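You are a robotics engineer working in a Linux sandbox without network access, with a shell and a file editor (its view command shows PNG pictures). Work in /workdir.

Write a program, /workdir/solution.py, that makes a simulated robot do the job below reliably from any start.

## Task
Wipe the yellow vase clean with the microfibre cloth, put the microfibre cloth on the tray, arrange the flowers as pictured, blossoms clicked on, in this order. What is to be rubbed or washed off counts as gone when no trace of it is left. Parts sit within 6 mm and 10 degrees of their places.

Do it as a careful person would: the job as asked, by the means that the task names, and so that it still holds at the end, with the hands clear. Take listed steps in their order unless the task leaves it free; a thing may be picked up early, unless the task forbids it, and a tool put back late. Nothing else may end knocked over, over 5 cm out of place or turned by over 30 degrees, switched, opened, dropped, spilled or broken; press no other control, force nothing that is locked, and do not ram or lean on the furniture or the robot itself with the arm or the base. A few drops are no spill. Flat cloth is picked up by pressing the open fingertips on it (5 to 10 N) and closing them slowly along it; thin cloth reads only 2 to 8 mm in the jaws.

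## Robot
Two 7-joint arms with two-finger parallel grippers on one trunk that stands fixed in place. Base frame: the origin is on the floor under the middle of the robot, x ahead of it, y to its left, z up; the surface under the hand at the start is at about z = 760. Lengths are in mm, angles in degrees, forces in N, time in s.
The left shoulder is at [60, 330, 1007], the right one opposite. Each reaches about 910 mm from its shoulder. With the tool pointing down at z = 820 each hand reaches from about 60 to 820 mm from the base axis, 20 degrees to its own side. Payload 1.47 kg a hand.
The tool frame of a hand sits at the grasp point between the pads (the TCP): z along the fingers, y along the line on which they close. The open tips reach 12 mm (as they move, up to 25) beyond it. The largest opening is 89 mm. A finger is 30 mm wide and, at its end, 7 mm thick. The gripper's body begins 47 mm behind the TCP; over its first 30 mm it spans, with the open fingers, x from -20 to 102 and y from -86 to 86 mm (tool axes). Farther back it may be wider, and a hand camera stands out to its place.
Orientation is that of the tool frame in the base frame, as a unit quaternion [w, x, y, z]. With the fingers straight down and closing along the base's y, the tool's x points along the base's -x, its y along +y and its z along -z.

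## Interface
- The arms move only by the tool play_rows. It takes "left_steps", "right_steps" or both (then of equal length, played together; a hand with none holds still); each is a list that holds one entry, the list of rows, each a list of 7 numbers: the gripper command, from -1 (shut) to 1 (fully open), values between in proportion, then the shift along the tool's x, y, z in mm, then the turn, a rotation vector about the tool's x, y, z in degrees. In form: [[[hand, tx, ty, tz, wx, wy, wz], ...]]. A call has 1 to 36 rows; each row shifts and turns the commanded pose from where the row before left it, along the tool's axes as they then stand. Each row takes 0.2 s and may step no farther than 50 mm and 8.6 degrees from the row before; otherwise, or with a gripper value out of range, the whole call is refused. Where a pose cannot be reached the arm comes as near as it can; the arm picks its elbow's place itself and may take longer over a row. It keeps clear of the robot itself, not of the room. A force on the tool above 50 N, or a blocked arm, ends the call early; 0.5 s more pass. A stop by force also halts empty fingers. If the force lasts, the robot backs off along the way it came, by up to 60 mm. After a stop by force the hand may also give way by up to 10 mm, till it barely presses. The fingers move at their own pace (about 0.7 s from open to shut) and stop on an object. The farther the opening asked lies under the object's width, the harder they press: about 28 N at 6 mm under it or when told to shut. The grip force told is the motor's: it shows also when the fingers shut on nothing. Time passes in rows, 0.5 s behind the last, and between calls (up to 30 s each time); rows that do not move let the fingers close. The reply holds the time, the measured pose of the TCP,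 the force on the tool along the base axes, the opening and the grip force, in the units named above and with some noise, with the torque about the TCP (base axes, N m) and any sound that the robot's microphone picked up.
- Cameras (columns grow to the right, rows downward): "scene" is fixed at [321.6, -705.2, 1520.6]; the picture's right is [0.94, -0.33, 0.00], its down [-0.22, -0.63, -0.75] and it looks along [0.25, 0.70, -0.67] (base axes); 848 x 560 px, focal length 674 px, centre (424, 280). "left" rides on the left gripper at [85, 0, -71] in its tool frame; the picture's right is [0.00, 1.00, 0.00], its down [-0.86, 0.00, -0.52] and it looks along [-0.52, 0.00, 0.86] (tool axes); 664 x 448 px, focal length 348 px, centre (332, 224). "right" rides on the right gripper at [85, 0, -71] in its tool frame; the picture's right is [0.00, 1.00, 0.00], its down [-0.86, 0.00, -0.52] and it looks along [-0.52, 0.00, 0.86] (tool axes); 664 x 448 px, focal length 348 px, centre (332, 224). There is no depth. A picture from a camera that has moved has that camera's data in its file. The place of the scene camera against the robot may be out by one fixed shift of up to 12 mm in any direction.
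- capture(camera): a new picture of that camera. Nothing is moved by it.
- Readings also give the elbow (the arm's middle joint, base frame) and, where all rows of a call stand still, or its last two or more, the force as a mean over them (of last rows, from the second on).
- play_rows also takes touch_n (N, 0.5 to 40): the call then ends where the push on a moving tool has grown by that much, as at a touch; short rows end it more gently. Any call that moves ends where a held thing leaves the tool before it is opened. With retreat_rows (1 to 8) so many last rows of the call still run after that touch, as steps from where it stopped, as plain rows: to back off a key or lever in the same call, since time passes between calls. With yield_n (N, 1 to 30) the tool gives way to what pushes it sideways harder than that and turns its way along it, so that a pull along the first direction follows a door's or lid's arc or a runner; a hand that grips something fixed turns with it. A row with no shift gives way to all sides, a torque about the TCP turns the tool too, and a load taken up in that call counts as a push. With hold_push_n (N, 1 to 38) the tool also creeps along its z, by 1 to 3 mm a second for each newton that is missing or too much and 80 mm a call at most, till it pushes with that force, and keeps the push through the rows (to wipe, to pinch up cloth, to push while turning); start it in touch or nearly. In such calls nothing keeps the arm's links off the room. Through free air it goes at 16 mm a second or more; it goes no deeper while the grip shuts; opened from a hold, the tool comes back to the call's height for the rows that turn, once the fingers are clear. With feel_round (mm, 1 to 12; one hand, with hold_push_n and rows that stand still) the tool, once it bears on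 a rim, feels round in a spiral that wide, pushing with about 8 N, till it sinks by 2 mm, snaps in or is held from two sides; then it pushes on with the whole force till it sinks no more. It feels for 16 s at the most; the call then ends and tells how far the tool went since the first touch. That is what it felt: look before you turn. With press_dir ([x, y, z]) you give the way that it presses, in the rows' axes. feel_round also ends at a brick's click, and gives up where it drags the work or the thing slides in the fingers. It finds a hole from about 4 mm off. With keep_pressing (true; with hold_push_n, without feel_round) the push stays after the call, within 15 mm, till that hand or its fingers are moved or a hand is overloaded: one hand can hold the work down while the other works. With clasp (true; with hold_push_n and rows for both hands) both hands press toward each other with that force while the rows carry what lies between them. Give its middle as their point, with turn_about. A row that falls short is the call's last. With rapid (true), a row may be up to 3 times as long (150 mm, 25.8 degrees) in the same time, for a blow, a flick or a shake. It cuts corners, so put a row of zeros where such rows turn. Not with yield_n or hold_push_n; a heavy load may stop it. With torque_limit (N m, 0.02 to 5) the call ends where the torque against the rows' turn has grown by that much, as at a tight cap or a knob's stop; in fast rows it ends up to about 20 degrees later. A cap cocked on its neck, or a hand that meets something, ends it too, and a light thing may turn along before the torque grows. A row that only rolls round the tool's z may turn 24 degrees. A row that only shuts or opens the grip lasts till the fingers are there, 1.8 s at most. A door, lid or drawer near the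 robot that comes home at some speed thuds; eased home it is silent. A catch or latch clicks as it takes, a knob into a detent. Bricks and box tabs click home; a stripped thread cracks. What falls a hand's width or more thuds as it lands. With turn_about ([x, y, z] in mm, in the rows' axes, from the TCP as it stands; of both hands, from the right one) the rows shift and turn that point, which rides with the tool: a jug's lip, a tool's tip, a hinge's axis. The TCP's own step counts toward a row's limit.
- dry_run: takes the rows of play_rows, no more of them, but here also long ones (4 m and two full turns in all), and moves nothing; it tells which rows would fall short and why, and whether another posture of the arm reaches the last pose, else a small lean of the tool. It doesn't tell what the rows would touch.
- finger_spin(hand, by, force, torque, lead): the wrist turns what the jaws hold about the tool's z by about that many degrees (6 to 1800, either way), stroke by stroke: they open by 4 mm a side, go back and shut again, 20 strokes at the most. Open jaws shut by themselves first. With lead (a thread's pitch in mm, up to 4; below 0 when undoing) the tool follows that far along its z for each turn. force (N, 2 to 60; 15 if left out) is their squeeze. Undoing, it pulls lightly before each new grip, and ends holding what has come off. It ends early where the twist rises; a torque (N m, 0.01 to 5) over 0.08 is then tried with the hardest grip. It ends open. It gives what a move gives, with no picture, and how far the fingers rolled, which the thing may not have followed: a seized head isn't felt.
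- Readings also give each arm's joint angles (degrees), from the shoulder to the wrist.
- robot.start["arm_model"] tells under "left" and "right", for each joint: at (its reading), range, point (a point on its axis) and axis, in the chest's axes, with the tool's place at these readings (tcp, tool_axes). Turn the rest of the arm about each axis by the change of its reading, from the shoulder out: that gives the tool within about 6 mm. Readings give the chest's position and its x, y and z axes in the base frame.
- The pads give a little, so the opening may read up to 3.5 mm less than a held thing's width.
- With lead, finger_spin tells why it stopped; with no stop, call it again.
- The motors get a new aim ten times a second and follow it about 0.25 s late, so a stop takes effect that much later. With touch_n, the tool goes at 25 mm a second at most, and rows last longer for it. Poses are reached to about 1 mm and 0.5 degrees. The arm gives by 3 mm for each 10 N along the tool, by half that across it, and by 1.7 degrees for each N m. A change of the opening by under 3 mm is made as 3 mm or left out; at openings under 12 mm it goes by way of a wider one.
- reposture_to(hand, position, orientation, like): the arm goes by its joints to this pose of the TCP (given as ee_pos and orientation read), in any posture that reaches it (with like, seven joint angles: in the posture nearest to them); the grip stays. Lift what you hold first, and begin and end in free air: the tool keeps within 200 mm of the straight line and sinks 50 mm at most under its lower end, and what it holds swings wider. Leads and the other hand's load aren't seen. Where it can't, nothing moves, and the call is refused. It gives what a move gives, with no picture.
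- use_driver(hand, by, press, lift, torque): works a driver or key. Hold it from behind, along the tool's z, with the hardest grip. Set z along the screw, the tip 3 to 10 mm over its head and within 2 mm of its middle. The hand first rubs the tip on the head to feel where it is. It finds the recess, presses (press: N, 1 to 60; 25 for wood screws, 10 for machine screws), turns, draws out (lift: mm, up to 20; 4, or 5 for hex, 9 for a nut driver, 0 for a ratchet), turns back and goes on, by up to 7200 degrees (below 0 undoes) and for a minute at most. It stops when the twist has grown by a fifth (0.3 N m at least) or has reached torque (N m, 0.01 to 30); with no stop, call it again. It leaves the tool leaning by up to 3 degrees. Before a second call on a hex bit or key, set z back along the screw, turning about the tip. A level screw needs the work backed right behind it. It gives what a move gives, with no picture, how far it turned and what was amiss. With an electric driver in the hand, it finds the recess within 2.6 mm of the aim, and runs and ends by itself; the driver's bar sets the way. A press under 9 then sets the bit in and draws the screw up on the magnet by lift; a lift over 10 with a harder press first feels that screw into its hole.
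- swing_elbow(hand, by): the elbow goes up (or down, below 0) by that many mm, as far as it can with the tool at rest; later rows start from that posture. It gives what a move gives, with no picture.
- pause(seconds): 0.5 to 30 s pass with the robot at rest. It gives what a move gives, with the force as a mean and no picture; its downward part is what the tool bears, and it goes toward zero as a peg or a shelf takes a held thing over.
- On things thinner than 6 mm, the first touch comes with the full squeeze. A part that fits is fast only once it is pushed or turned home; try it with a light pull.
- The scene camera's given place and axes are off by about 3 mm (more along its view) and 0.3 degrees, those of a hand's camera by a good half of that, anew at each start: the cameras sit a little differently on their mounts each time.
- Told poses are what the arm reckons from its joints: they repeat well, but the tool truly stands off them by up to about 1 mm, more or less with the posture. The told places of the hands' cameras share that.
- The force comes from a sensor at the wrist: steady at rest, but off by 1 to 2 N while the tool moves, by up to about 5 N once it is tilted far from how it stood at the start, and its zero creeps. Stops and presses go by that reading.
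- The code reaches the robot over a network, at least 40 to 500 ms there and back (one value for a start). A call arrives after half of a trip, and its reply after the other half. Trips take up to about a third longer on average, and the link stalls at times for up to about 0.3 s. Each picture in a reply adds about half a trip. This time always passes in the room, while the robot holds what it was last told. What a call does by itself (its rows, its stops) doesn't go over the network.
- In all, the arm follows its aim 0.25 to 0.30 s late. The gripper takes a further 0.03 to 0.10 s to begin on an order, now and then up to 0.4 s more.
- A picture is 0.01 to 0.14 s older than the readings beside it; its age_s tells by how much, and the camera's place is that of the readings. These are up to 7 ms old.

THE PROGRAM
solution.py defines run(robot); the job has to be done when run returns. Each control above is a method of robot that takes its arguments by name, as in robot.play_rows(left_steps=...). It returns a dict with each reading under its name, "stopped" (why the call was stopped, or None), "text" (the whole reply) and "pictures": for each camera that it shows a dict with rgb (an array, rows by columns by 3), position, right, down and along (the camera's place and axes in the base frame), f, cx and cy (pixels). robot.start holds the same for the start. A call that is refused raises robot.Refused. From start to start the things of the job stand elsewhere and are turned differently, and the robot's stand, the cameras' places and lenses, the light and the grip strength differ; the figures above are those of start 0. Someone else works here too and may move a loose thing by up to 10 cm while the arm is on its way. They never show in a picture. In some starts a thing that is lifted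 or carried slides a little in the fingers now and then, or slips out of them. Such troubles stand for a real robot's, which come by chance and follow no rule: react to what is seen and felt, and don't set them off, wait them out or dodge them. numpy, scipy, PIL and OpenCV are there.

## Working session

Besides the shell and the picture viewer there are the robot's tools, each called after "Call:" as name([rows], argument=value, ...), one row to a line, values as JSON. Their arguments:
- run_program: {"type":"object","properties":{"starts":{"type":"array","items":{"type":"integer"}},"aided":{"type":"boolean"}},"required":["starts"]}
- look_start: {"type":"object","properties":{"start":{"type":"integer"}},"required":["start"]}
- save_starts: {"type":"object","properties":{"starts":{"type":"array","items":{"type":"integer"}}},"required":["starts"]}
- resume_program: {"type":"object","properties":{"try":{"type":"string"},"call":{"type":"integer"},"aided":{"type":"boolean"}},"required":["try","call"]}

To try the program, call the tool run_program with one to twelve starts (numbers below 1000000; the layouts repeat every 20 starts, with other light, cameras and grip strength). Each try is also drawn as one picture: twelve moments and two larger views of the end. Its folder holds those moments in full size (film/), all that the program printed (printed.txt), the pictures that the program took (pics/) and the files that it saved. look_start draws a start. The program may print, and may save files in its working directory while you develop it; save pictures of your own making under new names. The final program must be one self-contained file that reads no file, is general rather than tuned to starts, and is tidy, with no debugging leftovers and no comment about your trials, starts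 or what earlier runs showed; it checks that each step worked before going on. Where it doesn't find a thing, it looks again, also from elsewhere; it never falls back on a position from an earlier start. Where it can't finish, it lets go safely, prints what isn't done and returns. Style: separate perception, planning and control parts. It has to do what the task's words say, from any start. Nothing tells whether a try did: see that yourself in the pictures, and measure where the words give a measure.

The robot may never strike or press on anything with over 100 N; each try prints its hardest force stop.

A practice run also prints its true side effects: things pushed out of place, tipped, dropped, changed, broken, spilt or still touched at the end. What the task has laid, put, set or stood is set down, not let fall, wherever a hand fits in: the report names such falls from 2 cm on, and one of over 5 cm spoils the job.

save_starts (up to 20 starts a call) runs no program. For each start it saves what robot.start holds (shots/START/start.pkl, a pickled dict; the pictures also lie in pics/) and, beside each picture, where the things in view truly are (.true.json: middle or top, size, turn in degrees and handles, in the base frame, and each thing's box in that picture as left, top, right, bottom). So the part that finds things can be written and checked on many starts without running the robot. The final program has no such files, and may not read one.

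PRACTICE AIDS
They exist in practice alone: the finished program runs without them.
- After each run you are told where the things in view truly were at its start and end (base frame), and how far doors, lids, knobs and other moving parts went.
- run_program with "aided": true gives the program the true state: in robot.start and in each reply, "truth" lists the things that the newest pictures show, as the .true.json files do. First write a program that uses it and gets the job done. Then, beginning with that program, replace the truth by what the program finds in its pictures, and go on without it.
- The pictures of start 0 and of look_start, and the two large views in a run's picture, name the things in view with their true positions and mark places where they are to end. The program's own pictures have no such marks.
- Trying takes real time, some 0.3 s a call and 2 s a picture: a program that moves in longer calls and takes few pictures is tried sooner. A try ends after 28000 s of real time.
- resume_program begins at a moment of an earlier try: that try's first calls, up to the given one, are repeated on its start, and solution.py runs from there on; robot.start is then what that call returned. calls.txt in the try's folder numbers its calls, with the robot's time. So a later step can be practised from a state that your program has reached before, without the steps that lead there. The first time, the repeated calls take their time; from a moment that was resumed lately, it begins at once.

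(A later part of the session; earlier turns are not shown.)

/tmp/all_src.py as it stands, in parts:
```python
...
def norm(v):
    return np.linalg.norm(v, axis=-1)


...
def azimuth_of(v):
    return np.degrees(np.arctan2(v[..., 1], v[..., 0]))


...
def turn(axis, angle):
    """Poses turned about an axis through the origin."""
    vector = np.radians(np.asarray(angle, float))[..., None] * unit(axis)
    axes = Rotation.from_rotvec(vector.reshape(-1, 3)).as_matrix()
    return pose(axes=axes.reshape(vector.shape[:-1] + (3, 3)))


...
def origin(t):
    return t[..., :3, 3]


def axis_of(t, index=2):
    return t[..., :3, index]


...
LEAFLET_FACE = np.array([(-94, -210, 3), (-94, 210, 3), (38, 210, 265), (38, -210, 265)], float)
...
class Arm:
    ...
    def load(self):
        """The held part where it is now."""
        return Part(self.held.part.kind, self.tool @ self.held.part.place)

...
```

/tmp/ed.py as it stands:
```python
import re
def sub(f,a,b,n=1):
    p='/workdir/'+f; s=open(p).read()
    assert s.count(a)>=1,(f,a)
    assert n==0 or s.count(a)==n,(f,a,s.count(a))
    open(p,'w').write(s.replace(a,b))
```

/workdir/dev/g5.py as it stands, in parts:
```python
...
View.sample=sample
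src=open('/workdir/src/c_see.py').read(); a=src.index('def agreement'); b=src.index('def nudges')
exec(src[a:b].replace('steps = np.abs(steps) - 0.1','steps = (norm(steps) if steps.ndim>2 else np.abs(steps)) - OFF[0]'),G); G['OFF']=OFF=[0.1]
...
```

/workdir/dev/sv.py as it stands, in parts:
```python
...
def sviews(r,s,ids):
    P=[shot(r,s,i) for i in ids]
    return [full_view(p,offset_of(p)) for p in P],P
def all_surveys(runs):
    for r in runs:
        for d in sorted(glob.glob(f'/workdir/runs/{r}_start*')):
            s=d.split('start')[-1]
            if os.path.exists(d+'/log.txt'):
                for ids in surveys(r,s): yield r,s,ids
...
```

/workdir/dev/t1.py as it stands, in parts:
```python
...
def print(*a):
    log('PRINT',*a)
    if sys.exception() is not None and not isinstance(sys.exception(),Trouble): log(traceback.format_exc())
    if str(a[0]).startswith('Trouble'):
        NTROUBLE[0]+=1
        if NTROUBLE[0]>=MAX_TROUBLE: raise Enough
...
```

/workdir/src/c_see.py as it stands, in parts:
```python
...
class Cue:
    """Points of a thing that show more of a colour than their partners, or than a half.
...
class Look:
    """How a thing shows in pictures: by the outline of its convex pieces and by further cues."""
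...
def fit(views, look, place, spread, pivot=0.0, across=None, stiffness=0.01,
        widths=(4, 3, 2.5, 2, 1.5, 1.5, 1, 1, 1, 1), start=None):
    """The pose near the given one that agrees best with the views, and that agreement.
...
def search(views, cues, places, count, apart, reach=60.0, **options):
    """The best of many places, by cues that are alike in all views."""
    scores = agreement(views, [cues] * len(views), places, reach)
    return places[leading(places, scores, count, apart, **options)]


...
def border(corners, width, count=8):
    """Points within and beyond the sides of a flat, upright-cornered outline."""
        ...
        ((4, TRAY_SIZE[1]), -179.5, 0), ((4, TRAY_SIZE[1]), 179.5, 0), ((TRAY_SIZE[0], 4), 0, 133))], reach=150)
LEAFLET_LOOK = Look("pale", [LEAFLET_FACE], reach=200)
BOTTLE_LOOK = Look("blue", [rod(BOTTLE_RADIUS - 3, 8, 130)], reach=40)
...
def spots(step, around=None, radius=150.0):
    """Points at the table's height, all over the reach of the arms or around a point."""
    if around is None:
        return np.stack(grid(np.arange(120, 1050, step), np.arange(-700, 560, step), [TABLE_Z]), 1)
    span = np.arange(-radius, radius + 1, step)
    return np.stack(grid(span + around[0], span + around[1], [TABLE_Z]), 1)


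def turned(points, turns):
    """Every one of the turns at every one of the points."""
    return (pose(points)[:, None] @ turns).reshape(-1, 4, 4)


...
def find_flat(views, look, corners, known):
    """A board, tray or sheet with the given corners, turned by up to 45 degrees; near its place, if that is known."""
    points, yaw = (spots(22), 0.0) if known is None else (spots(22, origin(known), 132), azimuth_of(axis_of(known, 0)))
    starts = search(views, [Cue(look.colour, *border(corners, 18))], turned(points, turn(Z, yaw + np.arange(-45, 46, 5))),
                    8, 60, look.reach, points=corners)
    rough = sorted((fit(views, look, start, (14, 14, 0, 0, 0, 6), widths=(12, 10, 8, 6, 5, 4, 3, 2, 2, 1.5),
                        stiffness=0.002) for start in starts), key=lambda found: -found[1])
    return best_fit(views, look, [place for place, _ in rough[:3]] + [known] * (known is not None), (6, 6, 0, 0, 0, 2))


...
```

```bash
cd /workdir; cat > /tmp/an.py <<'E'
import re
rows=[]
for l in open('/tmp/sv0.txt').readlines()+open('/tmp/sv1.txt').readlines():
    m=re.findall(r'(\w\w) ([-\d.]+)/([-\d.]+) e *(-?\d+) y *(-?\d+)',l)
    if len(m)==4: rows.append((l.strip(),{k:(float(a),float(b),int(e),int(y)) for k,a,b,e,y in m}))
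for k in ('le','st','tr','bo'):
    print(k,'lowest score'); [print('   ',l) for l,d in sorted(rows,key=lambda r:r[1][k][0])[:4]]
    if k!='bo':
        print(k,'margin'); [print('   ',l) for l,d in sorted(rows,key=lambda r:r[1][k][0]-r[1][k][1])[:4]]
        print(k,'err'); [print('   ',l) for l,d in sorted(rows,key=lambda r:-r[1][k][2])[:4]]
E
python /tmp/an.py
```

```text
le lowest score
    025 1012 207 2 K le 0.04/0.04 e -1 y-27 | st 0.50/0.00 e -1 y  0 | tr 0.00/0.00 e190 y-45 | bo 0.00/0.00 e -1 y  0 0.4s
    025 1008 241 7 - le 0.22/0.13 e  3 y -5 | st 0.56/0.40 e  1 y -1 | tr 0.49/0.00 e  4 y -1 | bo 0.24/0.00 e -1 y  0 2.7s
    025 1008 241 7 K le 0.23/0.16 e  3 y -4 | st 0.56/0.00 e  1 y -1 | tr 0.49/0.00 e  4 y -1 | bo 0.24/0.00 e -1 y  0 2.9s
    025 1012 207 2 - le 0.27/0.26 e -1 y -0 | st 0.44/0.43 e -1 y 90 | tr 0.45/0.43 e318 y  0 | bo 0.00/0.00 e -1 y  0 1.0s
le margin
    025 1012 207 2 K le 0.04/0.04 e -1 y-27 | st 0.50/0.00 e -1 y  0 | tr 0.00/0.00 e190 y-45 | bo 0.00/0.00 e -1 y  0 0.4s
    025 1012 207 2 - le 0.27/0.26 e -1 y -0 | st 0.44/0.43 e -1 y 90 | tr 0.45/0.43 e318 y  0 | bo 0.00/0.00 e -1 y  0 1.0s
    022 1009 140 7 K le 0.29/0.23 e  2 y  4 | st 0.66/0.00 e  0 y  0 | tr 0.41/0.00 e  4 y  0 | bo 0.22/0.00 e -1 y  0 2.6s
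    022 1009 140 7 - le 0.29/0.23 e  2 y  4 | st 0.66/0.41 e  0 y  0 | tr 0.41/0.17 e  4 y  0 | bo 0.23/0.00 e -1 y  0 2.6s
le err
    023 1015 251 8 K le 0.30/0.18 e  6 y -3 | st 0.62/0.00 e  4 y  0 | tr 0.48/0.00 e  5 y  0 | bo 0.21/0.00 e -1 y  0 2.6s
    023 1015 251 8 - le 0.30/0.16 e  6 y -3 | st 0.62/0.36 e  4 y  0 | tr 0.48/0.00 e  5 y  0 | bo 0.21/0.00 e -1 y  0 2.9s
    023 1015 282 7 K le 0.28/0.17 e  6 y -2 | st 0.60/0.00 e  6 y  0 | tr 0.44/0.00 e  5 y -0 | bo 0.21/0.00 e -1 y  0 2.6s
    023 1015 282 7 - le 0.28/0.16 e  6 y -2 | st 0.60/0.35 e  6 y  0 | tr 0.44/0.00 e  5 y -0 | bo 0.21/0.00 e -1 y  0 2.7s
st lowest score
    025 1012 207 2 - le 0.27/0.26 e -1 y -0 | st 0.44/0.43 e -1 y 90 | tr 0.45/0.43 e318 y  0 | bo 0.00/0.00 e -1 y  0 1.0s
    022 1011 0 8 - le 0.36/0.15 e  4 y -4 | st 0.45/0.26 e  0 y -0 | tr 0.59/0.34 e  2 y -2 | bo 0.28/0.00 e -1 y  0 2.5s
    021 163 0 8 - le 0.36/0.18 e  4 y -0 | st 0.47/0.30 e  2 y -0 | tr 0.59/0.00 e  4 y -0 | bo 0.16/0.00 e -1 y  0 2.5s
    025 1012 207 2 K le 0.04/0.04 e -1 y-27 | st 0.50/0.00 e -1 y  0 | tr 0.00/0.00 e190 y-45 | bo 0.00/0.00 e -1 y  0 0.4s
st margin
    025 1012 207 2 - le 0.27/0.26 e -1 y -0 | st 0.44/0.43 e -1 y 90 | tr 0.45/0.43 e318 y  0 | bo 0.00/0.00 e -1 y  0 1.0s
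    025 1008 191 8 - le 0.31/0.15 e  4 y -5 | st 0.58/0.42 e  2 y -1 | tr 0.46/0.00 e  4 y -0 | bo 0.22/0.00 e -1 y  0 2.8s
    021 134 0 8 - le 0.34/0.17 e  3 y -5 | st 0.52/0.36 e  1 y -0 | tr 0.50/0.00 e  2 y  2 | bo 0.23/0.00 e -1 y  0 2.8s
    025 1008 241 7 - le 0.22/0.13 e  3 y -5 | st 0.56/0.40 e  1 y -1 | tr 0.49/0.00 e  4 y -1 | bo 0.24/0.00 e -1 y  0 2.7s
st err
    023 1015 0 8 - le 0.32/0.17 e  5 y -2 | st 0.61/0.33 e  6 y  1 | tr 0.44/0.00 e  6 y -0 | bo 0.17/0.00 e -1 y  0 3.7s
    023 1015 19 8 K le 0.36/0.19 e  5 y -2 | st 0.64/0.00 e  6 y  1 | tr 0.43/0.00 e  5 y -0 | bo 0.18/0.00 e -1 y  0 2.6s
    023 1015 19 8 - le 0.36/0.18 e  5 y -2 | st 0.64/0.31 e  6 y  1 | tr 0.43/0.00 e  5 y -0 | bo 0.19/0.00 e -1 y  0 2.8s
    023 1015 282 7 K le 0.28/0.17 e  6 y -2 | st 0.60/0.00 e  6 y  0 | tr 0.44/0.00 e  5 y -0 | bo 0.21/0.00 e -1 y  0 2.6s
tr lowest score
    025 1012 207 2 K le 0.04/0.04 e -1 y-27 | st 0.50/0.00 e -1 y  0 | tr 0.00/0.00 e190 y-45 | bo 0.00/0.00 e -1 y  0 0.4s
    023 1015 312 8 K le 0.33/0.16 e  5 y -2 | st 0.62/0.00 e  5 y  1 | tr 0.39/0.00 e  6 y -0 | bo 0.20/0.00 e -1 y  0 2.6s
    023 1015 312 8 - le 0.34/0.13 e  5 y -2 | st 0.62/0.36 e  5 y  1 | tr 0.39/0.00 e  6 y -0 | bo 0.21/0.00 e -1 y  0 2.9s
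    023 1015 305 7 K le 0.29/0.16 e  5 y -2 | st 0.61/0.00 e  6 y  1 | tr 0.40/0.00 e  5 y -0 | bo 0.20/0.00 e -1 y  0 2.4s
tr margin
    025 1012 207 2 K le 0.04/0.04 e -1 y-27 | st 0.50/0.00 e -1 y  0 | tr 0.00/0.00 e190 y-45 | bo 0.00/0.00 e -1 y  0 0.4s
    025 1012 207 2 - le 0.27/0.26 e -1 y -0 | st 0.44/0.43 e -1 y 90 | tr 0.45/0.43 e318 y  0 | bo 0.00/0.00 e -1 y  0 1.0s
    023 1002 0 8 - le 0.35/0.17 e  1 y -1 | st 0.60/0.40 e  0 y -0 | tr 0.47/0.30 e  3 y  0 | bo 0.21/0.00 e -1 y  0 3.0s
    021 138 173 8 - le 0.39/0.20 e  1 y -0 | st 0.61/0.39 e  1 y -0 | tr 0.43/0.24 e  3 y  1 | bo 0.20/0.00 e -1 y  0 2.4s
tr err
    025 1012 207 2 - le 0.27/0.26 e -1 y -0 | st 0.44/0.43 e -1 y 90 | tr 0.45/0.43 e318 y  0 | bo 0.00/0.00 e -1 y  0 1.0s
    025 1012 207 2 K le 0.04/0.04 e -1 y-27 | st 0.50/0.00 e -1 y  0 | tr 0.00/0.00 e190 y-45 | bo 0.00/0.00 e -1 y  0 0.4s
    023 1015 289 8 K le 0.39/0.18 e  5 y -2 | st 0.66/0.00 e  5 y  1 | tr 0.45/0.00 e  7 y -0 | bo 0.19/0.00 e -1 y  0 2.5s
    023 1015 289 8 - le 0.38/0.15 e  5 y -2 | st 0.66/0.38 e  5 y  1 | tr 0.43/0.00 e  7 y -1 | bo 0.18/0.00 e -1 y  0 2.6s
bo lowest score
    025 1012 207 2 K le 0.04/0.04 e -1 y-27 | st 0.50/0.00 e -1 y  0 | tr 0.00/0.00 e190 y-45 | bo 0.00/0.00 e -1 y  0 0.4s
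    025 1012 207 2 - le 0.27/0.26 e -1 y -0 | st 0.44/0.43 e -1 y 90 | tr 0.45/0.43 e318 y  0 | bo 0.00/0.00 e -1 y  0 1.0s
    024 112 89 8 K le 0.41/0.24 e  2 y -1 | st 0.62/0.00 e  1 y -0 | tr 0.52/0.00 e  2 y -0 | bo 0.12/0.00 e -1 y  0 1.8s
    021 172 167 8 K le 0.42/0.26 e  5 y -1 | st 0.68/0.00 e  3 y -0 | tr 0.50/0.00 e  4 y  0 | bo 0.13/0.00 e -1 y  0 1.7s
```

```bash
cd /workdir/dev; cat > sv3.py <<'E'
from sv import *
import sys
A=list(all_surveys(['021','022','023','024','025'])); part=int(sys.argv[1])
c=LEAFLET_FACE.mean(0); inner=np.array([c+(LEAFLET_FACE[1]-LEAFLET_FACE[0])*a+(LEAFLET_FACE[2]-LEAFLET_FACE[1])*b for a in np.linspace(-.45,.45,9) for b in np.linspace(-.45,.45,6)])
looks={'now':LEAFLET_LOOK,'edge.5':replace(LEAFLET_LOOK,edge=0.5),'edge1':replace(LEAFLET_LOOK,edge=1.0),'edge2':replace(LEAFLET_LOOK,edge=2.0)}
out=[]
for r,s,ids in A[part::2]:
    if len(ids)<5: continue
    V,P=sviews(r,s,ids); T=[t for p in P for t in p['truth'] or [] if 'leaflet' in t['name']]
    if not T: continue
    tc=np.array(T[-1]['centre'])[:2]; row={}
    starts = search(V, [Cue('pale', *border(LEAFLET_FACE, 18))], turned(spots(22), turn(Z, np.arange(-45, 46, 5))), 8, 60, 200, points=LEAFLET_FACE)
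    for k,look in looks.items():
        R=sorted((fit(V, look, st, (14, 14, 0, 0, 0, 6), widths=(12, 10, 8, 6, 5, 4, 3, 2, 2, 1.5), stiffness=0.002) for st in starts), key=lambda f: -f[1])[:3]
        R=[fit(V,look,p,(6,6,0,0,0,2)) for p,_ in R]
        good=[q[1] for q in R if norm(origin(q[0])[:2]-tc)<15]; bad=[q[1] for q in R if norm(origin(q[0])[:2]-tc)>=15]
        row[k]=(max(good,default=0),max(bad,default=0))
    out.append((r,s,ids[0],row))
pickle.dump(out,open(f'/tmp/sv3_{part}.pkl','wb'))
E
export OMP_NUM_THREADS=1; (timeout 560 python sv3.py 0 &) ; timeout 560 python sv3.py 1; sleep 15; python - <<'E'
import pickle,numpy as np
R=pickle.load(open('/tmp/sv3_0.pkl','rb'))+pickle.load(open('/tmp/sv3_1.pkl','rb')); print(len(R))
for k in R[0][3]:
    a=np.array([r[3][k] for r in R]); print(k,'good',np.sort(a[:,0])[:6].round(2),np.median(a[:,0]).round(2),'margin',np.sort(a[:,0]-a[:,1])[:8].round(2),'bad max',a[:,1].max().round(2))
E
```

```text
127
now good [0.22 0.28 0.28 0.29 0.29 0.29] 0.4 margin [0.06 0.08 0.09 0.1  0.1  0.1  0.11 0.11] bad max 0.3
edge.5 good [0.26 0.3  0.3  0.3  0.31 0.31] 0.41 margin [0.08 0.1  0.1  0.11 0.11 0.11 0.12 0.13] bad max 0.32
edge1 good [0.27 0.31 0.31 0.32 0.32 0.32] 0.42 margin [0.09 0.09 0.1  0.11 0.11 0.12 0.12 0.12] bad max 0.33
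edge2 good [0.29 0.31 0.32 0.32 0.33 0.33] 0.43 margin [0.08 0.09 0.1  0.11 0.11 0.11 0.11 0.11] bad max 0.34
```

```bash
cd /workdir; python - <<'E'
exec(open('/tmp/ed.py').read())
sub('src/c_see.py','LEAFLET_LOOK = Look("pale", [LEAFLET_FACE], reach=200)','LEAFLET_LOOK = Look("pale", [LEAFLET_FACE], reach=200, edge=1.0)')
sub('src/c_see.py','''    points, yaw = (spots(22), 0.0) if known is None else (spots(22, origin(known), 132), azimuth_of(axis_of(known, 0)))
    starts = search(views, [Cue(look.colour, *border(corners, 18))], turned(points, turn(Z, yaw + np.arange(-45, 46, 5))),
                    8, 60, look.reach, points=corners)
''','''    points, yaw = (spots(22), 0.0) if known is None else (spots(22, origin(known), 132), azimuth_of(axis_of(known, 0)))
    places = turned(points, turn(Z, yaw + np.arange(-45, 46, 5)))
    starts = search(views, [Cue(look.colour, *border(corners, 18))], places, 8, 60, look.reach, points=corners)
''')
E
python dev/lint.py; grep -v "#" runs/025_start1008/log.txt | awk '$1>225 && $1<815' | cut -c1-170
```

```text
 233.5  1254   fit4 find_held Pholder 5@27 0.61 d [0.1, 1.0, 1.2] [0.2, 0.8, 1.2] err [-0.1 -1.  -1.1] tilt 0/1
 233.5  1254   fit5 seat VASE_LOOK 5@27 0.51 d [-0.2, 1.2, 0.0] [-0.2, 1.2, 0.0] err [0.2 3.4 0. ] tilt 0/0
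 233.5  1254   fit6 seat MOUTH_LOOK 5@27 0.44 d [-0.9, -4.5, 0.0] [-0.9, -4.5, 0.0] no truth
 239.4  1267   touch -> True 9.07 
 239.4  1267   feel_in -> -1.23
 244.6  1276   fit7 seat Pholder 3@31 0.67 d [-0.0, 0.2, -0.1] [-0.1, -0.2, -0.1] err [-0.1 -1.  -1.4] tilt 1/0
 244.6  1276 PICK sprig 0
 244.6  1277   pick -> r bud30 c2.6 [474, -332, 789] t61 a20
 258.8  1300   relocate -> fit8 sprig 0.66 [ 439. -274.  772.] err [-3.3  2.4 -0.9] tilt 80/81
 258.8  1300   pick -> r bud30 c1.8 [473, -330, 791] t60 a20
 263.7  1306   touch -> False 0.46 
 264.7  1308   seize -> right bud 11.8
 271.2  1320 PLANT 0 r  c0.3 [368, 121, 1034] t20 
 278.9  1345   fit9 find_held STEM_LOOK 5@40 0.54 d [-5.3, 0.9, 1.4] [-0.5, -0.3, -0.2] err [ 2.4 -1.9 -3.4] tilt 3/1
 278.9  1346   fit10 near Pholder 5@40 0.71 d [2.7, -0.4, -1.0] [2.7, -0.4, -1.0] err [ 2.8 -1.2 -2.4] tilt 0/0
 280.7  1352 PRINT Trouble: the sprig does not find its seat.
 282.8  1357 PLANT 0 r  c0.1 [371, 121, 1033] t17 
 289.7  1381   fit11 find_held STEM_LOOK 5@46 0.54 d [1.9, -1.1, -0.3] [0.1, -0.0, 0.2] err [ 1.2 -1.9  0.6] tilt 1/3
 289.7  1382   fit12 near Pholder 5@46 0.73 d [0.5, -0.2, -1.0] [0.5, -0.2, -1.0] err [ 3.3 -1.3 -3.4] tilt 0/0
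 295.7  1398   touch -> True 16.02 
 295.7  1398   feel_in -> 3.76
 304.1  1415   fit13 find_planted BUD_LOOK 4@51 0.72 d [-0.7, -0.1, -1.7] [4.6, 0.7, -1.8] err [ 4.4 -3.  -5.1] tilt 3/3
 304.1  1415 PICK sprig 4
 304.1  1416   pick -> r stem22 c4.0 [517, -144, 820] t30 a103
 313.6  1435   relocate -> fit14 sprig 0.56 [ 486. -134.  794.] err [ 3.8 -7.3  0.3] tilt 109/109
 313.6  1436   pick -> r stem22 c3.8 [519, -154, 824] t15 a107
 320.1  1445   touch -> False 0.31 
 321.1  1446   seize -> right stem 4.9
 322.4  1450 HAND_OVER r  c1.3 [514, 241, 850] t47 
 327.5  1462   flank -> l  c1.6 [464, 322, 989] t8 
 336.6  1487   fit15 find_shown TOP_LOOK 4@59 0.68 d [-3.2, 3.3, 2.5] [-2.0, 2.3, 5.0] err [-1.2 -2.1 -2.3] tilt 58/60
 336.6  1488   fit16 find_shown TOP_LOOK 4@59 0.68 d [-3.1, 3.4, 2.4] [-1.9, 2.3, 5.0] err [-1.1 -2.1 -2.4] tilt 58/60
 344.3  1501   touch -> False 0.44 
 345.3  1504   seize -> left bud 11.8
 355.4  1521 PLANT 4 l  c0.2 [421, 157, 1003] t20 
 363.9  1541   fit17 find_held STEM_LOOK 5@64 0.55 d [-1.4, 2.7, 0.4] [1.0, 0.6, 0.4] err [-2.4  0.2 -2.2] tilt 21/21
 363.9  1542   fit18 near Pholder 5@64 0.64 d [-5.3, 1.2, 0.9] [-5.3, 1.2, 0.9] err [-2.  -1.1 -2.5] tilt 0/0
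 370.2  1556   touch -> True 12.96 
 370.2  1556   feel_in -> 0.65
 376.9  1571   fit19 find_planted BUD_LOOK 4@69 0.76 d [-0.4, -0.6, 0.2] [2.6, 3.7, -1.8] err [-2.7 -0.5 -2.4] tilt 23/23
 376.9  1571 PICK sprig 1
 376.9  1572   pick -> l stem22 c4.0 [241, -108, 787] t0 a80
 388.1  1593   relocate -> fit20 sprig 0.56 [ 230. -122.  774.] err [-1.7 -1.3 -1.2] tilt 79/79
 388.1  1593   pick -> l stem22 c3.9 [240, -98, 791] t15 a78
 393.7  1601   touch -> False 0.87 
 395.7  1606   seize -> left stem 4.9
 396.9  1610 HAND_OVER l  c0.9 [335, -174, 868] t18 
 400.8  1620   flank -> r  c2.3 [438, -199, 1013] t32 
 409.9  1645   fit21 find_shown TOP_LOOK 4@77 0.65 d [1.4, -2.6, 1.1] [-0.0, -6.0, -3.1] err [-3.7 -0.9 -3.1] tilt 63/61
 409.9  1645   fit22 find_shown TOP_LOOK 4@77 0.65 d [1.3, -2.4, 1.5] [-0.1, -6.1, -3.2] err [-3.8 -0.9 -2.9] tilt 63/61
 418.5  1663   touch -> False 0.39 
 419.5  1665   seize -> right bud 11.0
 432.9  1693 PLANT 1 r  c0.4 [333, 163, 1004] t20 
 437.8  1707   fit23 find_held STEM_LOOK 4@81 0.49 d [8.0, 0.2, -0.3] [-0.0, -0.6, 0.0] err [ 1.7  0.1 -2. ] tilt 16/22
 437.8  1708   fit24 near Pholder 4@81 0.58 d [3.4, -3.1, -0.6] [3.4, -3.1, -0.6] err [ 2.4 -4.2 -3.1] tilt 0/0
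 443.0  1719   touch -> True 24.57 
 443.0  1719   feel_in -> 12.32
 449.1  1732   fit25 find_planted BUD_LOOK 4@86 0.50 d [2.1, -2.6, -0.3] [-10.4, 13.3, -10.0] err [-27.3  26.6 -32.6] tilt 32/3
 449.1  1733   fit26 near Pholder 4@86 0.39 d [0.8, 0.3, -0.3] [0.8, 0.3, -0.3] err [ 3.1 -4.9 -3.3] tilt 0/0
 449.1  1734   fit27 near Pholder 4@86 0.39 d [-0.3, 0.6, -0.7] [-0.3, 0.6, -0.7] err [ 3.4 -5.  -3.8] tilt 0/0
 449.1  1735   fit28 find_planted BUD_LOOK 4@86 0.50 d [2.1, -2.6, -0.3] [-10.4, 13.3, -10.0] err [-27.3  26.6 -32.6] tilt 32/3
 449.1  1735 SEEK 1
 449.1  1735   flank -> l  c2.2 [351, 94, 1072] t47 
 449.1  1735   flank -> r  c2.6 [325, 87, 1065] t50 
 469.5  1765   fit29 find_planted TOP_LOOK 4@90 0.06 d [-3.9, -0.9, -1.0] [26.4, 4.2, 0.6] err [-10.5  22.5 -27.3] tilt 17/3
 469.5  1765   fit30 near Pholder 4@90 0.34 d [-2.6, 6.3, 1.2] [-2.6, 6.3, 1.2] err [-0.2  1.1 -1.8] tilt 0/0
 469.5  1766   fit31 near Pholder 4@90 0.37 d [0.5, 5.6, 1.4] [0.5, 5.6, 1.4] err [-0.3  1.1 -1.7] tilt 0/0
 469.5  1767   fit32 find_planted TOP_LOOK 4@90 0.06 d [-3.9, -0.9, -1.0] [26.4, 4.2, 0.6] err [-10.5  22.5 -27.3] tilt 17/3
 469.5  1767   flank -> l  c2.2 [409, 175, 1063] t54 
 469.5  1768   flank -> r  c2.9 [370, 150, 1088] t27 
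 482.9  1789   fit33 find_planted TOP_LOOK 4@94 -0.02 d [0.3, -0.2, -0.2] [-1.1, 0.7, -0.8] err [-23.2  21.  -27.7] tilt 21/3
 482.9  1790   fit34 near Pholder 4@94 0.24 d [-5.3, 2.8, 1.5] [-5.3, 2.8, 1.5] err [-2.9 -2.4 -1.5] tilt 0/0
 482.9  1791   fit35 near Pholder 4@94 0.22 d [-2.4, -0.5, 0.5] [-2.4, -0.5, 0.5] err [-3.  -1.9 -2.6] tilt 0/0
 482.9  1791   flank -> l  c2.3 [370, 150, 1088] t27 
 482.9  1792   flank -> r  c2.9 [370, 150, 1088] t27 
 494.4  1808   fit36 find_planted TOP_LOOK 4@98 0.11 d [-0.2, 1.9, -4.7] [8.8, -20.1, 0.5] err [-18.2  11.  -29.1] tilt 9/3
 494.4  1809   fit37 near Pholder 4@98 0.40 d [-4.2, 3.8, 1.0] [-4.2, 3.8, 1.0] err [-1.9 -1.4 -2.1] tilt 0/0
 494.4  1810   fit38 near Pholder 4@98 0.41 d [-1.0, 1.4, 0.8] [-1.0, 1.4, 0.8] err [-2.  -1.2 -2.3] tilt 0/0
 494.4  1810   fit39 find_planted TOP_LOOK 4@98 0.11 d [-0.2, 1.9, -4.7] [8.8, -20.1, 0.5] err [-18.2  11.  -29.1] tilt 9/3
 494.4  1810 PRINT Trouble: a flower is not seen in its place.
 494.4  1810 SURVEY
 521.0  1856   fit40 near Pholder 8@106 0.51 d [-2.3, 3.5, 1.2] [-2.3, 3.5, 1.2] err [ 0.  -1.7 -1.9] tilt 0/0
 521.0  1873   survey -> sp 0.54 sp 0.52 sp 0.49 sp 0.19 wh 0.39 wh 0.25 wh 0.24 pi 0.45 pi 0.42 pi 0.41 pi 0.35
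 521.0  1873 PICK sprig 1
 521.0  1874   pick -> r stem22 c6.4 [427, -26, 822] t15 a113
 550.6  1911   relocate -> fit41 sprig 0.59 [388. -67. 789.] err [-2.9 -3.  -3.3] tilt 102/102
 550.6  1911   pick -> r stem16 c7.6 [394, -35, 807] t60 a81
 550.6  1911 PICK sprig 1
 550.6  1913   pick -> r stem16 c7.6 [394, -35, 807] t60 a81
 564.3  1935   relocate -> fit42 sprig 0.59 [372. -76. 795.] err [-18.5 -12.4   3.4] tilt 115/102
 564.3  1935   pick -> l stem22 c4.2 [343, -78, 823] t30 a105
 564.3  1935 PICK sprig 1
 564.3  1936   pick -> l stem22 c4.2 [343, -78, 823] t30 a105
 582.3  1965   relocate -> fit43 sprig 0.70 [391. -63. 791.] err [-0.4  0.6 -1.2] tilt 101/102
 582.3  1965   pick -> r stem22 c6.2 [426, -24, 822] t15 a111
 582.3  1965 PICK sprig 1
 582.3  1966   pick -> r stem22 c6.2 [426, -24, 822] t15 a111
 599.0  1992   relocate -> fit44 sprig 0.59 [390. -64. 791.] err [-0.8  0.  -1.1] tilt 102/102
 599.0  1992   pick -> r stem22 c5.8 [426, -26, 823] t15 a112
 604.2  2000   touch -> False 0.75 thud, thud, thud
 605.2  2002   seize -> right stem 4.9
 606.5  2006 HAND_OVER r  c1.2 [450, -332, 849] t52 
 612.5  2018   flank -> l  c2.2 [372, -230, 985] t7 
 626.3  2047   fit45 find_shown TOP_LOOK 4@123 0.70 d [1.7, -2.2, -1.4] [1.7, -3.6, 0.6] err [-0.7 -2.1 -1.9] tilt 59/60
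 626.3  2047   fit46 find_shown TOP_LOOK 4@123 0.70 d [1.6, -2.1, -1.8] [1.7, -3.6, 0.6] err [-0.7 -2.1 -2.1] tilt 59/60
 635.5  2063   touch -> False 0.83 
 636.5  2065   seize -> left bud 11.8
 648.2  2086 PLANT 1 l  c0.5 [333, 161, 1005] t20 
 654.9  2103   fit47 find_held STEM_LOOK 5@128 0.53 d [-2.3, 1.3, 0.9] [2.3, -0.2, 1.0] err [ 0.5 -2.2 -2.3] tilt 20/20
 654.9  2105   fit48 near Pholder 5@128 0.61 d [0.0, -0.6, 0.2] [0.0, -0.6, 0.2] err [ 0.  -2.3 -1.7] tilt 0/0
 661.3  2119   touch -> True 10.61 
 661.3  2119   feel_in -> -1.65
 668.7  2133   fit49 find_planted BUD_LOOK 4@133 0.70 d [0.7, -0.8, -1.3] [-1.5, 2.1, -2.7] err [-1.1 -3.1 -2.8] tilt 22/22
 668.7  2133 PICK sprig 3
 668.7  2134   pick -> r head20 c9.5 [420, -87, 815] t30 a100
 682.0  2147   relocate -> fit50 sprig 0.51 [460. -59. 782.] err [-0.8 -3.6 -2.5] tilt 82/79
 682.0  2148   pick -> none
 682.0  2148   pick -> r head20 c9.9 [416, -88, 808] t30 a90
 689.0  2156   touch -> True 5.04 thud, thud, thud
 689.0  2156 PRINT Trouble: the right fingers meet something on their way.
 690.2  2157 PICK sprig 3
 690.2  2158   pick -> l head20 c10.0 [223, 209, 817] t60 a79
 705.2  2176   relocate -> fit51 sprig 0.52 [181. 265. 774.] err [-0.4 -0.4  3.7] tilt 72/71
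 705.2  2176   pick -> l head20 c11.3 [220, 229, 799] t60 a85
 710.3  2181   touch -> False 0.59 
 711.3  2183   seize -> left head 11.8
 712.5  2185 SET_DOWN left
 720.5  2199   touch -> True 11.18 
 722.5  2202 PICK sprig 3
 722.5  2203   pick -> l stem22 c2.7 [388, 238, 788] t15 a65
 733.0  2221   relocate -> fit52 sprig 0.51 [410. 255. 772.] err [-0.2 -2.  -1. ] tilt 80/81
 733.0  2221   pick -> l stem22 c3.0 [392, 228, 786] t0 a80
 738.5  2230   touch -> False 0.37 
 739.7  2232   seize -> left stem 4.9
 740.9  2236 HAND_OVER l  c0.9 [332, -170, 861] t20 
 750.1  2256   flank -> r  c2.4 [444, -175, 1000] t40 
 758.5  2279   fit53 find_shown TOP_LOOK 4@148 0.67 d [-0.9, 0.2, -0.2] [-4.7, -3.9, -3.6] err [-4.7 -1.2 -3. ] tilt 62/61
 758.5  2280   fit54 find_shown TOP_LOOK 4@148 0.67 d [-1.2, 0.1, -0.2] [-4.5, -3.9, -3.5] err [-4.8 -1.2 -2.9] tilt 62/61
 768.7  2300   touch -> False 0.69 thud, thud, thud
 770.0  2303   seize -> right bud 11.8
 778.4  2323 PLANT 3 r  c0.2 [413, 77, 1006] t20 
 785.6  2344   fit55 find_held STEM_LOOK 5@153 0.46 d [-3.4, -1.1, 0.2] [0.6, -0.2, 0.3] err [-0.  -0.9 -3. ] tilt 21/19
 785.6  2345   fit56 near Pholder 5@153 0.60 d [-1.0, 1.2, -1.0] [-1.0, 1.2, -1.0] err [-2.9 -0.1 -2.7] tilt 0/0
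 792.0  2360   touch -> True 12.9 thud, thud, thud
 792.0  2360   feel_in -> 0.63
 798.2  2374   fit57 find_planted BUD_LOOK 4@158 0.69 d [-1.0, 1.0, -2.2] [2.1, -2.0, -3.9] err [-2.5  0.1 -5.8] tilt 22/23
 798.2  2374 PICK sprig 2
 798.2  2375   pick -> r head20 c8.9 [233, 239, 808] t15 a65
 808.4  2391 PRINT Trouble: the sprig is not where it was seen.
 808.4  2391 PICK sprig 2
 808.4  2391   pick -> none
 808.4  2392   pick -> r head20 c11.2 [426, -88, 808] t30 a111
```

```bash
cd /workdir; awk '$1>880 && $1<895' runs/025_start1030/log.txt | cut -c1-190; echo; awk '$1>132 && $1<150' runs/025_start1024/log.txt | cut -c1-190
```

```text
 881.8  2607    #628 play r [554.2, 80.3, 1036.6] F [0.1, 0.2, -0.7] w 31.6 q [28, 48, 8, 37, 17, 100, -45]   
 881.8  2609    #629 shot 175 right
 881.8  2609   fit58 find_swayed BUD_LOOK 1@175 0.56 d [-0.0, -0.1, -0.0] [-0.0, -0.1, -0.0] err [-2.3 -0.3 -1.7] tilt 23/23
 883.2  2612    #630 play r [553.9, 82.1, 1034.6] F [0.3, 0.8, -0.1] w 31.6 q [28, 48, 8, 38, 17, 100, -45]   
 885.4  2617    #631 play r [549.9, 85.5, 1024.3] F [0.4, 0.7, 0.6] w 31.6 q [28, 45, 8, 44, 17, 96, -46] {'touch_n': 2.0}  stopped in row 8 (right hand): the force on the tool changed by as
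 885.4  2617   touch -> True 7.79 
 885.4  2617   feel_in -> 1.0
 886.7  2622    #632 play r [550.2, 86.0, 1021.6] F [2.6, -1.9, 11.2] w 31.6 q [28, 44, 8, 48, 17, 94, -47] {'hold_push_n': 15} snap 
 886.7  2622   press -> 15 [550.2, 86.0, 1021.6] snap
 888.1  2625    #633 play r [550.0, 86.2, 1021.1] F [0.2, 0.6, 0.0] w 50.0 q [28, 44, 8, 48, 17, 94, -47]   
 889.9  2628    #634 play r [557.9, 76.2, 1048.5] F [0.3, 0.8, 0.0] w 50.0 q [24, 54, 26, 27, 2, 105, -41]   
 890.7  2630    #635 play r [557.8, 76.2, 1048.8] F [0.2, 0.7, 0.1] w 50.0 q [24, 54, 26, 27, 2, 105, -41]   
 890.7  2630 PRINT Trouble: the right hand does not arrive.
 892.5  2632    #636 play r [559.3, 74.9, 1058.6] F [-0.3, 0.7, 0.3] w 50.0 q [24, 58, 35, 18, -6, 109, -39]   
 892.5  2632 SURVEY

 132.7   873    #55 play r [219.8, 28.3, 902.5] F [-1.7, 4.4, -2.5] w 12.0 q [92, 5, 4, 139, -64, 78, -126]   
 133.7   886    #56 play l [366.5, 9.3, 902.9] F [0.1, -0.2, -0.2] w 88.9 q [45, 0, 2, 128, 0, 52, 32]   
 134.8   898    #57 play l [366.6, 9.8, 963.1] F [0.0, -0.1, 0.4] w 88.9 q [44, -5, 2, 123, 0, 62, 31]   
 134.8   898 LAY_CLOTH
 137.0   924    #58 repo l [419.4, 321.8, 1110.2] F [0.0, 0.2, -0.1] w 88.9 q [-9, -23, 7, 116, 5, 86, 24]   
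 138.9   946    #59 repo l [247.4, 457.9, 1210.4] F [-0.3, 0.0, 0.3] w 88.9 q [-65, -42, 14, 109, 10, 111, 16]   
 140.0   961    #60 repo l [168.6, 580.1, 1150.2] F [-0.2, -0.1, 0.4] w 88.9 q [-66, -36, 0, 119, 0, 98, 0]   
 140.0   968    #REFUSED reposture_to it found no way there; nothing moved
 140.0   969    #REFUSED reposture_to it found no way there; nothing moved
 140.0   970    #REFUSED reposture_to it found no way there; nothing moved
 141.6   981    #61 repo r [194.1, 21.2, 901.7] F [-1.8, 3.9, -2.0] w 12.0 q [94, 4, 7, 139, -60, 80, -125]   
 141.6   982    #REFUSED reposture_to it found no way there; nothing moved
 142.6   991    #62 play r [179.9, 17.0, 900.7] F [-1.7, 3.8, -2.4] w 12.0 q [95, 4, 8, 139, -58, 81, -124]   
 143.4  1000    #63 play r [180.1, 16.5, 900.7] F [-1.8, 3.7, -2.4] w 12.0 q [95, 4, 8, 139, -58, 81, -124]   
 143.4  1000 PRINT Trouble: the right hand does not arrive.
 144.2  1010    #64 play r [193.7, 21.4, 901.0] F [-1.9, 3.4, -2.3] w 12.0 q [94, 4, 7, 139, -60, 80, -125]   
 144.2  1010 LAY_CLOTH
 146.4  1037    #65 repo r [306.1, -20.4, 1121.9] F [-1.7, 3.6, -2.3] w 12.0 q [84, -26, 0, 135, -64, 83, -162]   
```

```bash
cd /workdir; grep -v "#" runs/025_start1021/log.txt | awk '$1>850 && $1<1150' | cut -c1-170; cat > /tmp/fi.py <<'E'
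import glob,re
R=[]
for f in sorted(glob.glob('/workdir/runs/02[1-5]_*/log.txt')):
    L=[l for l in open(f) if '#' not in l]; mode=None
    for i,l in enumerate(L):
        for k in('PLANT','CLICK','SEAT'):
            if ' '+k+' ' in l: mode=k
        if 'feel_in ->' in l and mode=='PLANT':
            nxt=''.join(L[i+1:i+30]).split('PICK')[0].split('SURVEY')[0]
            R.append((float(l.split()[-1]),f.split('/')[-2],l.split()[0],'SEEK' in nxt,'not seen in its place' in nxt))
R.sort(); print(len(R)); print(R[:6]); print(R[-14:]); print([r for r in R if r[3]])
E
python /tmp/fi.py; grep -n "SPRIG_SINKS\b" src/b_shapes.py
```

```text
 853.9  2608   touch -> False 0.37 snap
 855.2  2610   seize -> left petals 31.6
 863.9  2631 CLICK 3 l  c0.5 [595, 107, 1023] t20 
 870.5  2654   fit56 find_held Hpink 5@167 0.75 d [1.3, 1.4, -0.7] [0.9, 1.5, -0.6] err [0.3 2.7 2.7] tilt 22/22
 870.5  2655   fit57 find_planted BUD_LOOK 5@167 0.69 d [-0.8, 0.8, 0.8] [5.8, -5.5, -3.0] err [ 1.1  2.2 -0.2] tilt 25/23
 873.4  2662   fit58 find_swayed BUD_LOOK 1@168 0.55 d [0.5, 0.1, -0.2] [0.5, 0.1, -0.2] err [0.3 1.2 1.1] tilt 25/23
 877.0  2670   touch -> True 7.32 
 877.0  2670   feel_in -> 0.56
 878.3  2675   press -> 15 [597.8, 97.3, 1020.9] snap
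 886.8  2698   fit59 find_crowned Ppink 4@172 0.67 d [3.8, -4.7, -1.4] [4.6, -5.7, -2.0] err [0.1 3.  3.5] tilt 24/23
 886.8  2698 PICK pink 2
 886.8  2701   pick -> l sides50 c9.3 [550, 40, 790] t20 a77
 897.8  2726   relocate -> fit60 pink 0.36 [560.  34. 772.] err [0.6 0.5 1.1] tilt 69/68
 897.8  2727   pick -> l sides50 c9.4 [552, 40, 791] t20 a85
 905.1  2740   touch -> False 0.46 snap
 907.7  2745 PRINT Trouble: the left hand shut to 10.4 mm on the pink blossom's sides.
 909.0  2747 SURVEY
 935.6  2807   fit61 near Pholder 8@184 0.33 d [1.9, 0.4, 1.0] [1.9, 0.4, 1.0] err [0.8 1.6 2.1] tilt 0/0
 935.6  2808   fit62 near Pholder 8@184 0.26 d [0.5, -0.1, 0.5] [0.5, -0.1, 0.5] err [0.8 2.1 1.6] tilt 0/0
 935.6  2812   survey -> pi 0.37
 935.6  2812 PICK pink 2
 935.6  2814   pick -> l sides50 c11.0 [546, 31, 792] t20 a56
 959.3  2854   relocate -> fit63 pink 0.54 [558.  24. 772.] err [ 0.9 -0.2  0.7] tilt 70/68
 959.3  2856   pick -> none
 959.3  2858   pick -> l sides50 c10.3 [586, 30, 792] t20 a57
 959.3  2860   pick -> l sides50 c9.9 [583, 40, 791] t20 a76
 959.3  2861   pick -> l sides50 c9.6 [572, 56, 791] t20 a84
 959.3  2863   pick -> l sides50 c9.9 [546, 61, 791] t20 a66
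 959.3  2865   pick -> l sides50 c9.7 [532, 56, 791] t20 a84
 959.3  2867   pick -> r sides43 c9.6 [508, 46, 791] t20 a51
 959.3  2868   pick -> none
 959.3  2868 PICK pink 2
 959.3  2870   pick -> none
 959.3  2872   pick -> l sides50 c10.3 [586, 30, 792] t20 a57
 959.3  2874   pick -> l sides50 c9.9 [583, 40, 791] t20 a76
 959.3  2875   pick -> l sides50 c9.6 [572, 56, 791] t20 a84
 959.3  2877   pick -> l sides50 c9.9 [546, 61, 791] t20 a66
 959.3  2879   pick -> l sides50 c9.7 [532, 56, 791] t20 a84
 959.3  2881   pick -> r sides43 c9.6 [508, 46, 791] t20 a51
 959.3  2883   pick -> none
 994.2  2938   relocate -> fit64 pink 0.46 [558.  24. 771.] err [1.1 0.2 0.5] tilt 69/68
 994.2  2939   pick -> none
 994.2  2941   pick -> l sides43 c11.9 [586, 30, 792] t20 a56
 994.2  2943   pick -> l sides50 c9.9 [584, 41, 791] t20 a75
 994.2  2945   pick -> l sides50 c9.7 [572, 56, 791] t20 a84
 994.2  2946   pick -> l sides50 c10.0 [546, 61, 791] t20 a65
 994.2  2948   pick -> l sides50 c9.8 [532, 56, 791] t20 a84
 994.2  2950   pick -> r sides43 c9.7 [509, 46, 791] t20 a50
 994.2  2951   pick -> none
1012.3  2987   touch -> False 0.7 snap
1012.3  2987 SHOVE left pink [-34.6, 20.0, 0.0]
1014.8  2993   touch -> False 0.83 snap
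1016.3  2996 PICK pink 2
1016.3  2998   pick -> l sides50 c10.9 [521, 37, 791] t20 a75
1025.6  3019   relocate -> fit65 pink 0.42 [530.  31. 771.] err [-0.3 -0.5  0.4] tilt 68/68
1025.6  3021   pick -> l sides50 c11.1 [519, 35, 790] t20 a74
1033.0  3035   touch -> False 0.39 snap
1035.6  3040 PRINT Trouble: the left hand shut to 10.0 mm on the pink blossom's sides.
1036.8  3042 PICK pink 2
1036.8  3044   pick -> l sides50 c12.3 [522, 35, 790] t20 a74
1045.0  3064   relocate -> fit66 pink 0.48 [536.  20. 777.] err [ 1.3 -0.   5.9] tilt 69/68
1045.0  3066   pick -> r sides50 c9.2 [522, 23, 796] t20 a53
1045.0  3066 PICK pink 2
1045.0  3068   pick -> r sides50 c9.2 [522, 23, 796] t20 a53
1064.5  3108   relocate -> fit67 pink 0.40 [536.  19. 777.] err [ 1.  -1.2  6.5] tilt 70/68
1064.5  3109   pick -> r sides50 c8.8 [522, 22, 796] t20 a53
1068.0  3116 PICK pink 2
1068.0  3118   pick -> r sides50 c8.8 [522, 22, 796] t20 a53
1074.7  3133   relocate -> fit68 pink 0.47 [536.  18. 776.] err [ 0.5 -2.   5. ] tilt 70/68
1074.7  3135   pick -> r sides50 c9.7 [515, 17, 794] t20 a53
1083.3  3152   touch -> False 0.63 
1086.3  3159 PRINT Trouble: the right hand shut to 0.0 mm on the pink blossom's sides.
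1087.6  3161 PICK pink 2
1087.6  3162   pick -> r sides43 c12.8 [516, 14, 794] t60 a29
1100.4  3193   relocate -> fit69 pink 0.48 [596.  33. 774.] err [-2.3  1.6  2.7] tilt 179/180
1100.4  3194   pick -> r foot30 c10.1 [585, 26, 800] t51 a130
1100.4  3194 PICK pink 2
1100.4  3196   pick -> r foot30 c10.1 [585, 26, 800] t51 a130
1112.9  3221   relocate -> fit70 pink 0.49 [596.  33. 774.] err [-1.9  1.5  2.5] tilt 179/180
1112.9  3222   pick -> r foot30 c10.0 [585, 26, 800] t51 a130
1119.9  3233   touch -> False 0.73 
1121.2  3237   seize -> right foot 13.2
1122.4  3240 SET_DOWN right
1122.4  3242   fit71 find_held Hpink 1@212 0.28 d [-1.1, -0.7, -0.8] [-0.6, -1.1, -0.1] err [-3.   0.8  1.2] tilt 177/179
1136.8  3280   touch -> True 3.37 
1139.3  3285 PICK pink 2
1139.3  3285   pick -> l sides50 c5.8 [456, 269, 790] t40 a60
79
[(-6.35, '024_start110', '220.5', False, False), (-6.18, '024_start110', '310.7', False, False), (-3.68, '024_start110', '397.7', False, False), (-3.46, '024_start110', '479.5', False, False), (-3.06, '025_start1021', '327.5', False, False), (-3.0, '025_start1030', '483.7', False, False)]
[(1.1, '025_start1005', '652.3', False, False), (1.31, '025_start1033', '601.6', False, False), (1.4, '025_start1035', '624.2', False, False), (1.41, '025_start1030', '396.8', False, False), (1.55, '025_start1033', '505.5', False, False), (1.78, '025_start1016', '268.8', False, False), (1.87, '024_start515', '263.0', False, False), (2.06, '025_start1016', '529.0', False, False), (2.17, '025_start1016', '309.7', False, False), (2.64, '024_start112', '230.5', False, False), (3.76, '025_start1008', '295.7', False, False), (4.11, '025_start1035', '312.3', False, False), (4.6, '024_start517', '477.4', False, False), (12.32, '025_start1008', '443.0', True, True)]
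[(12.32, '025_start1008', '443.0', True, True)]
21:SPRIG_SINKS = 30.0
```

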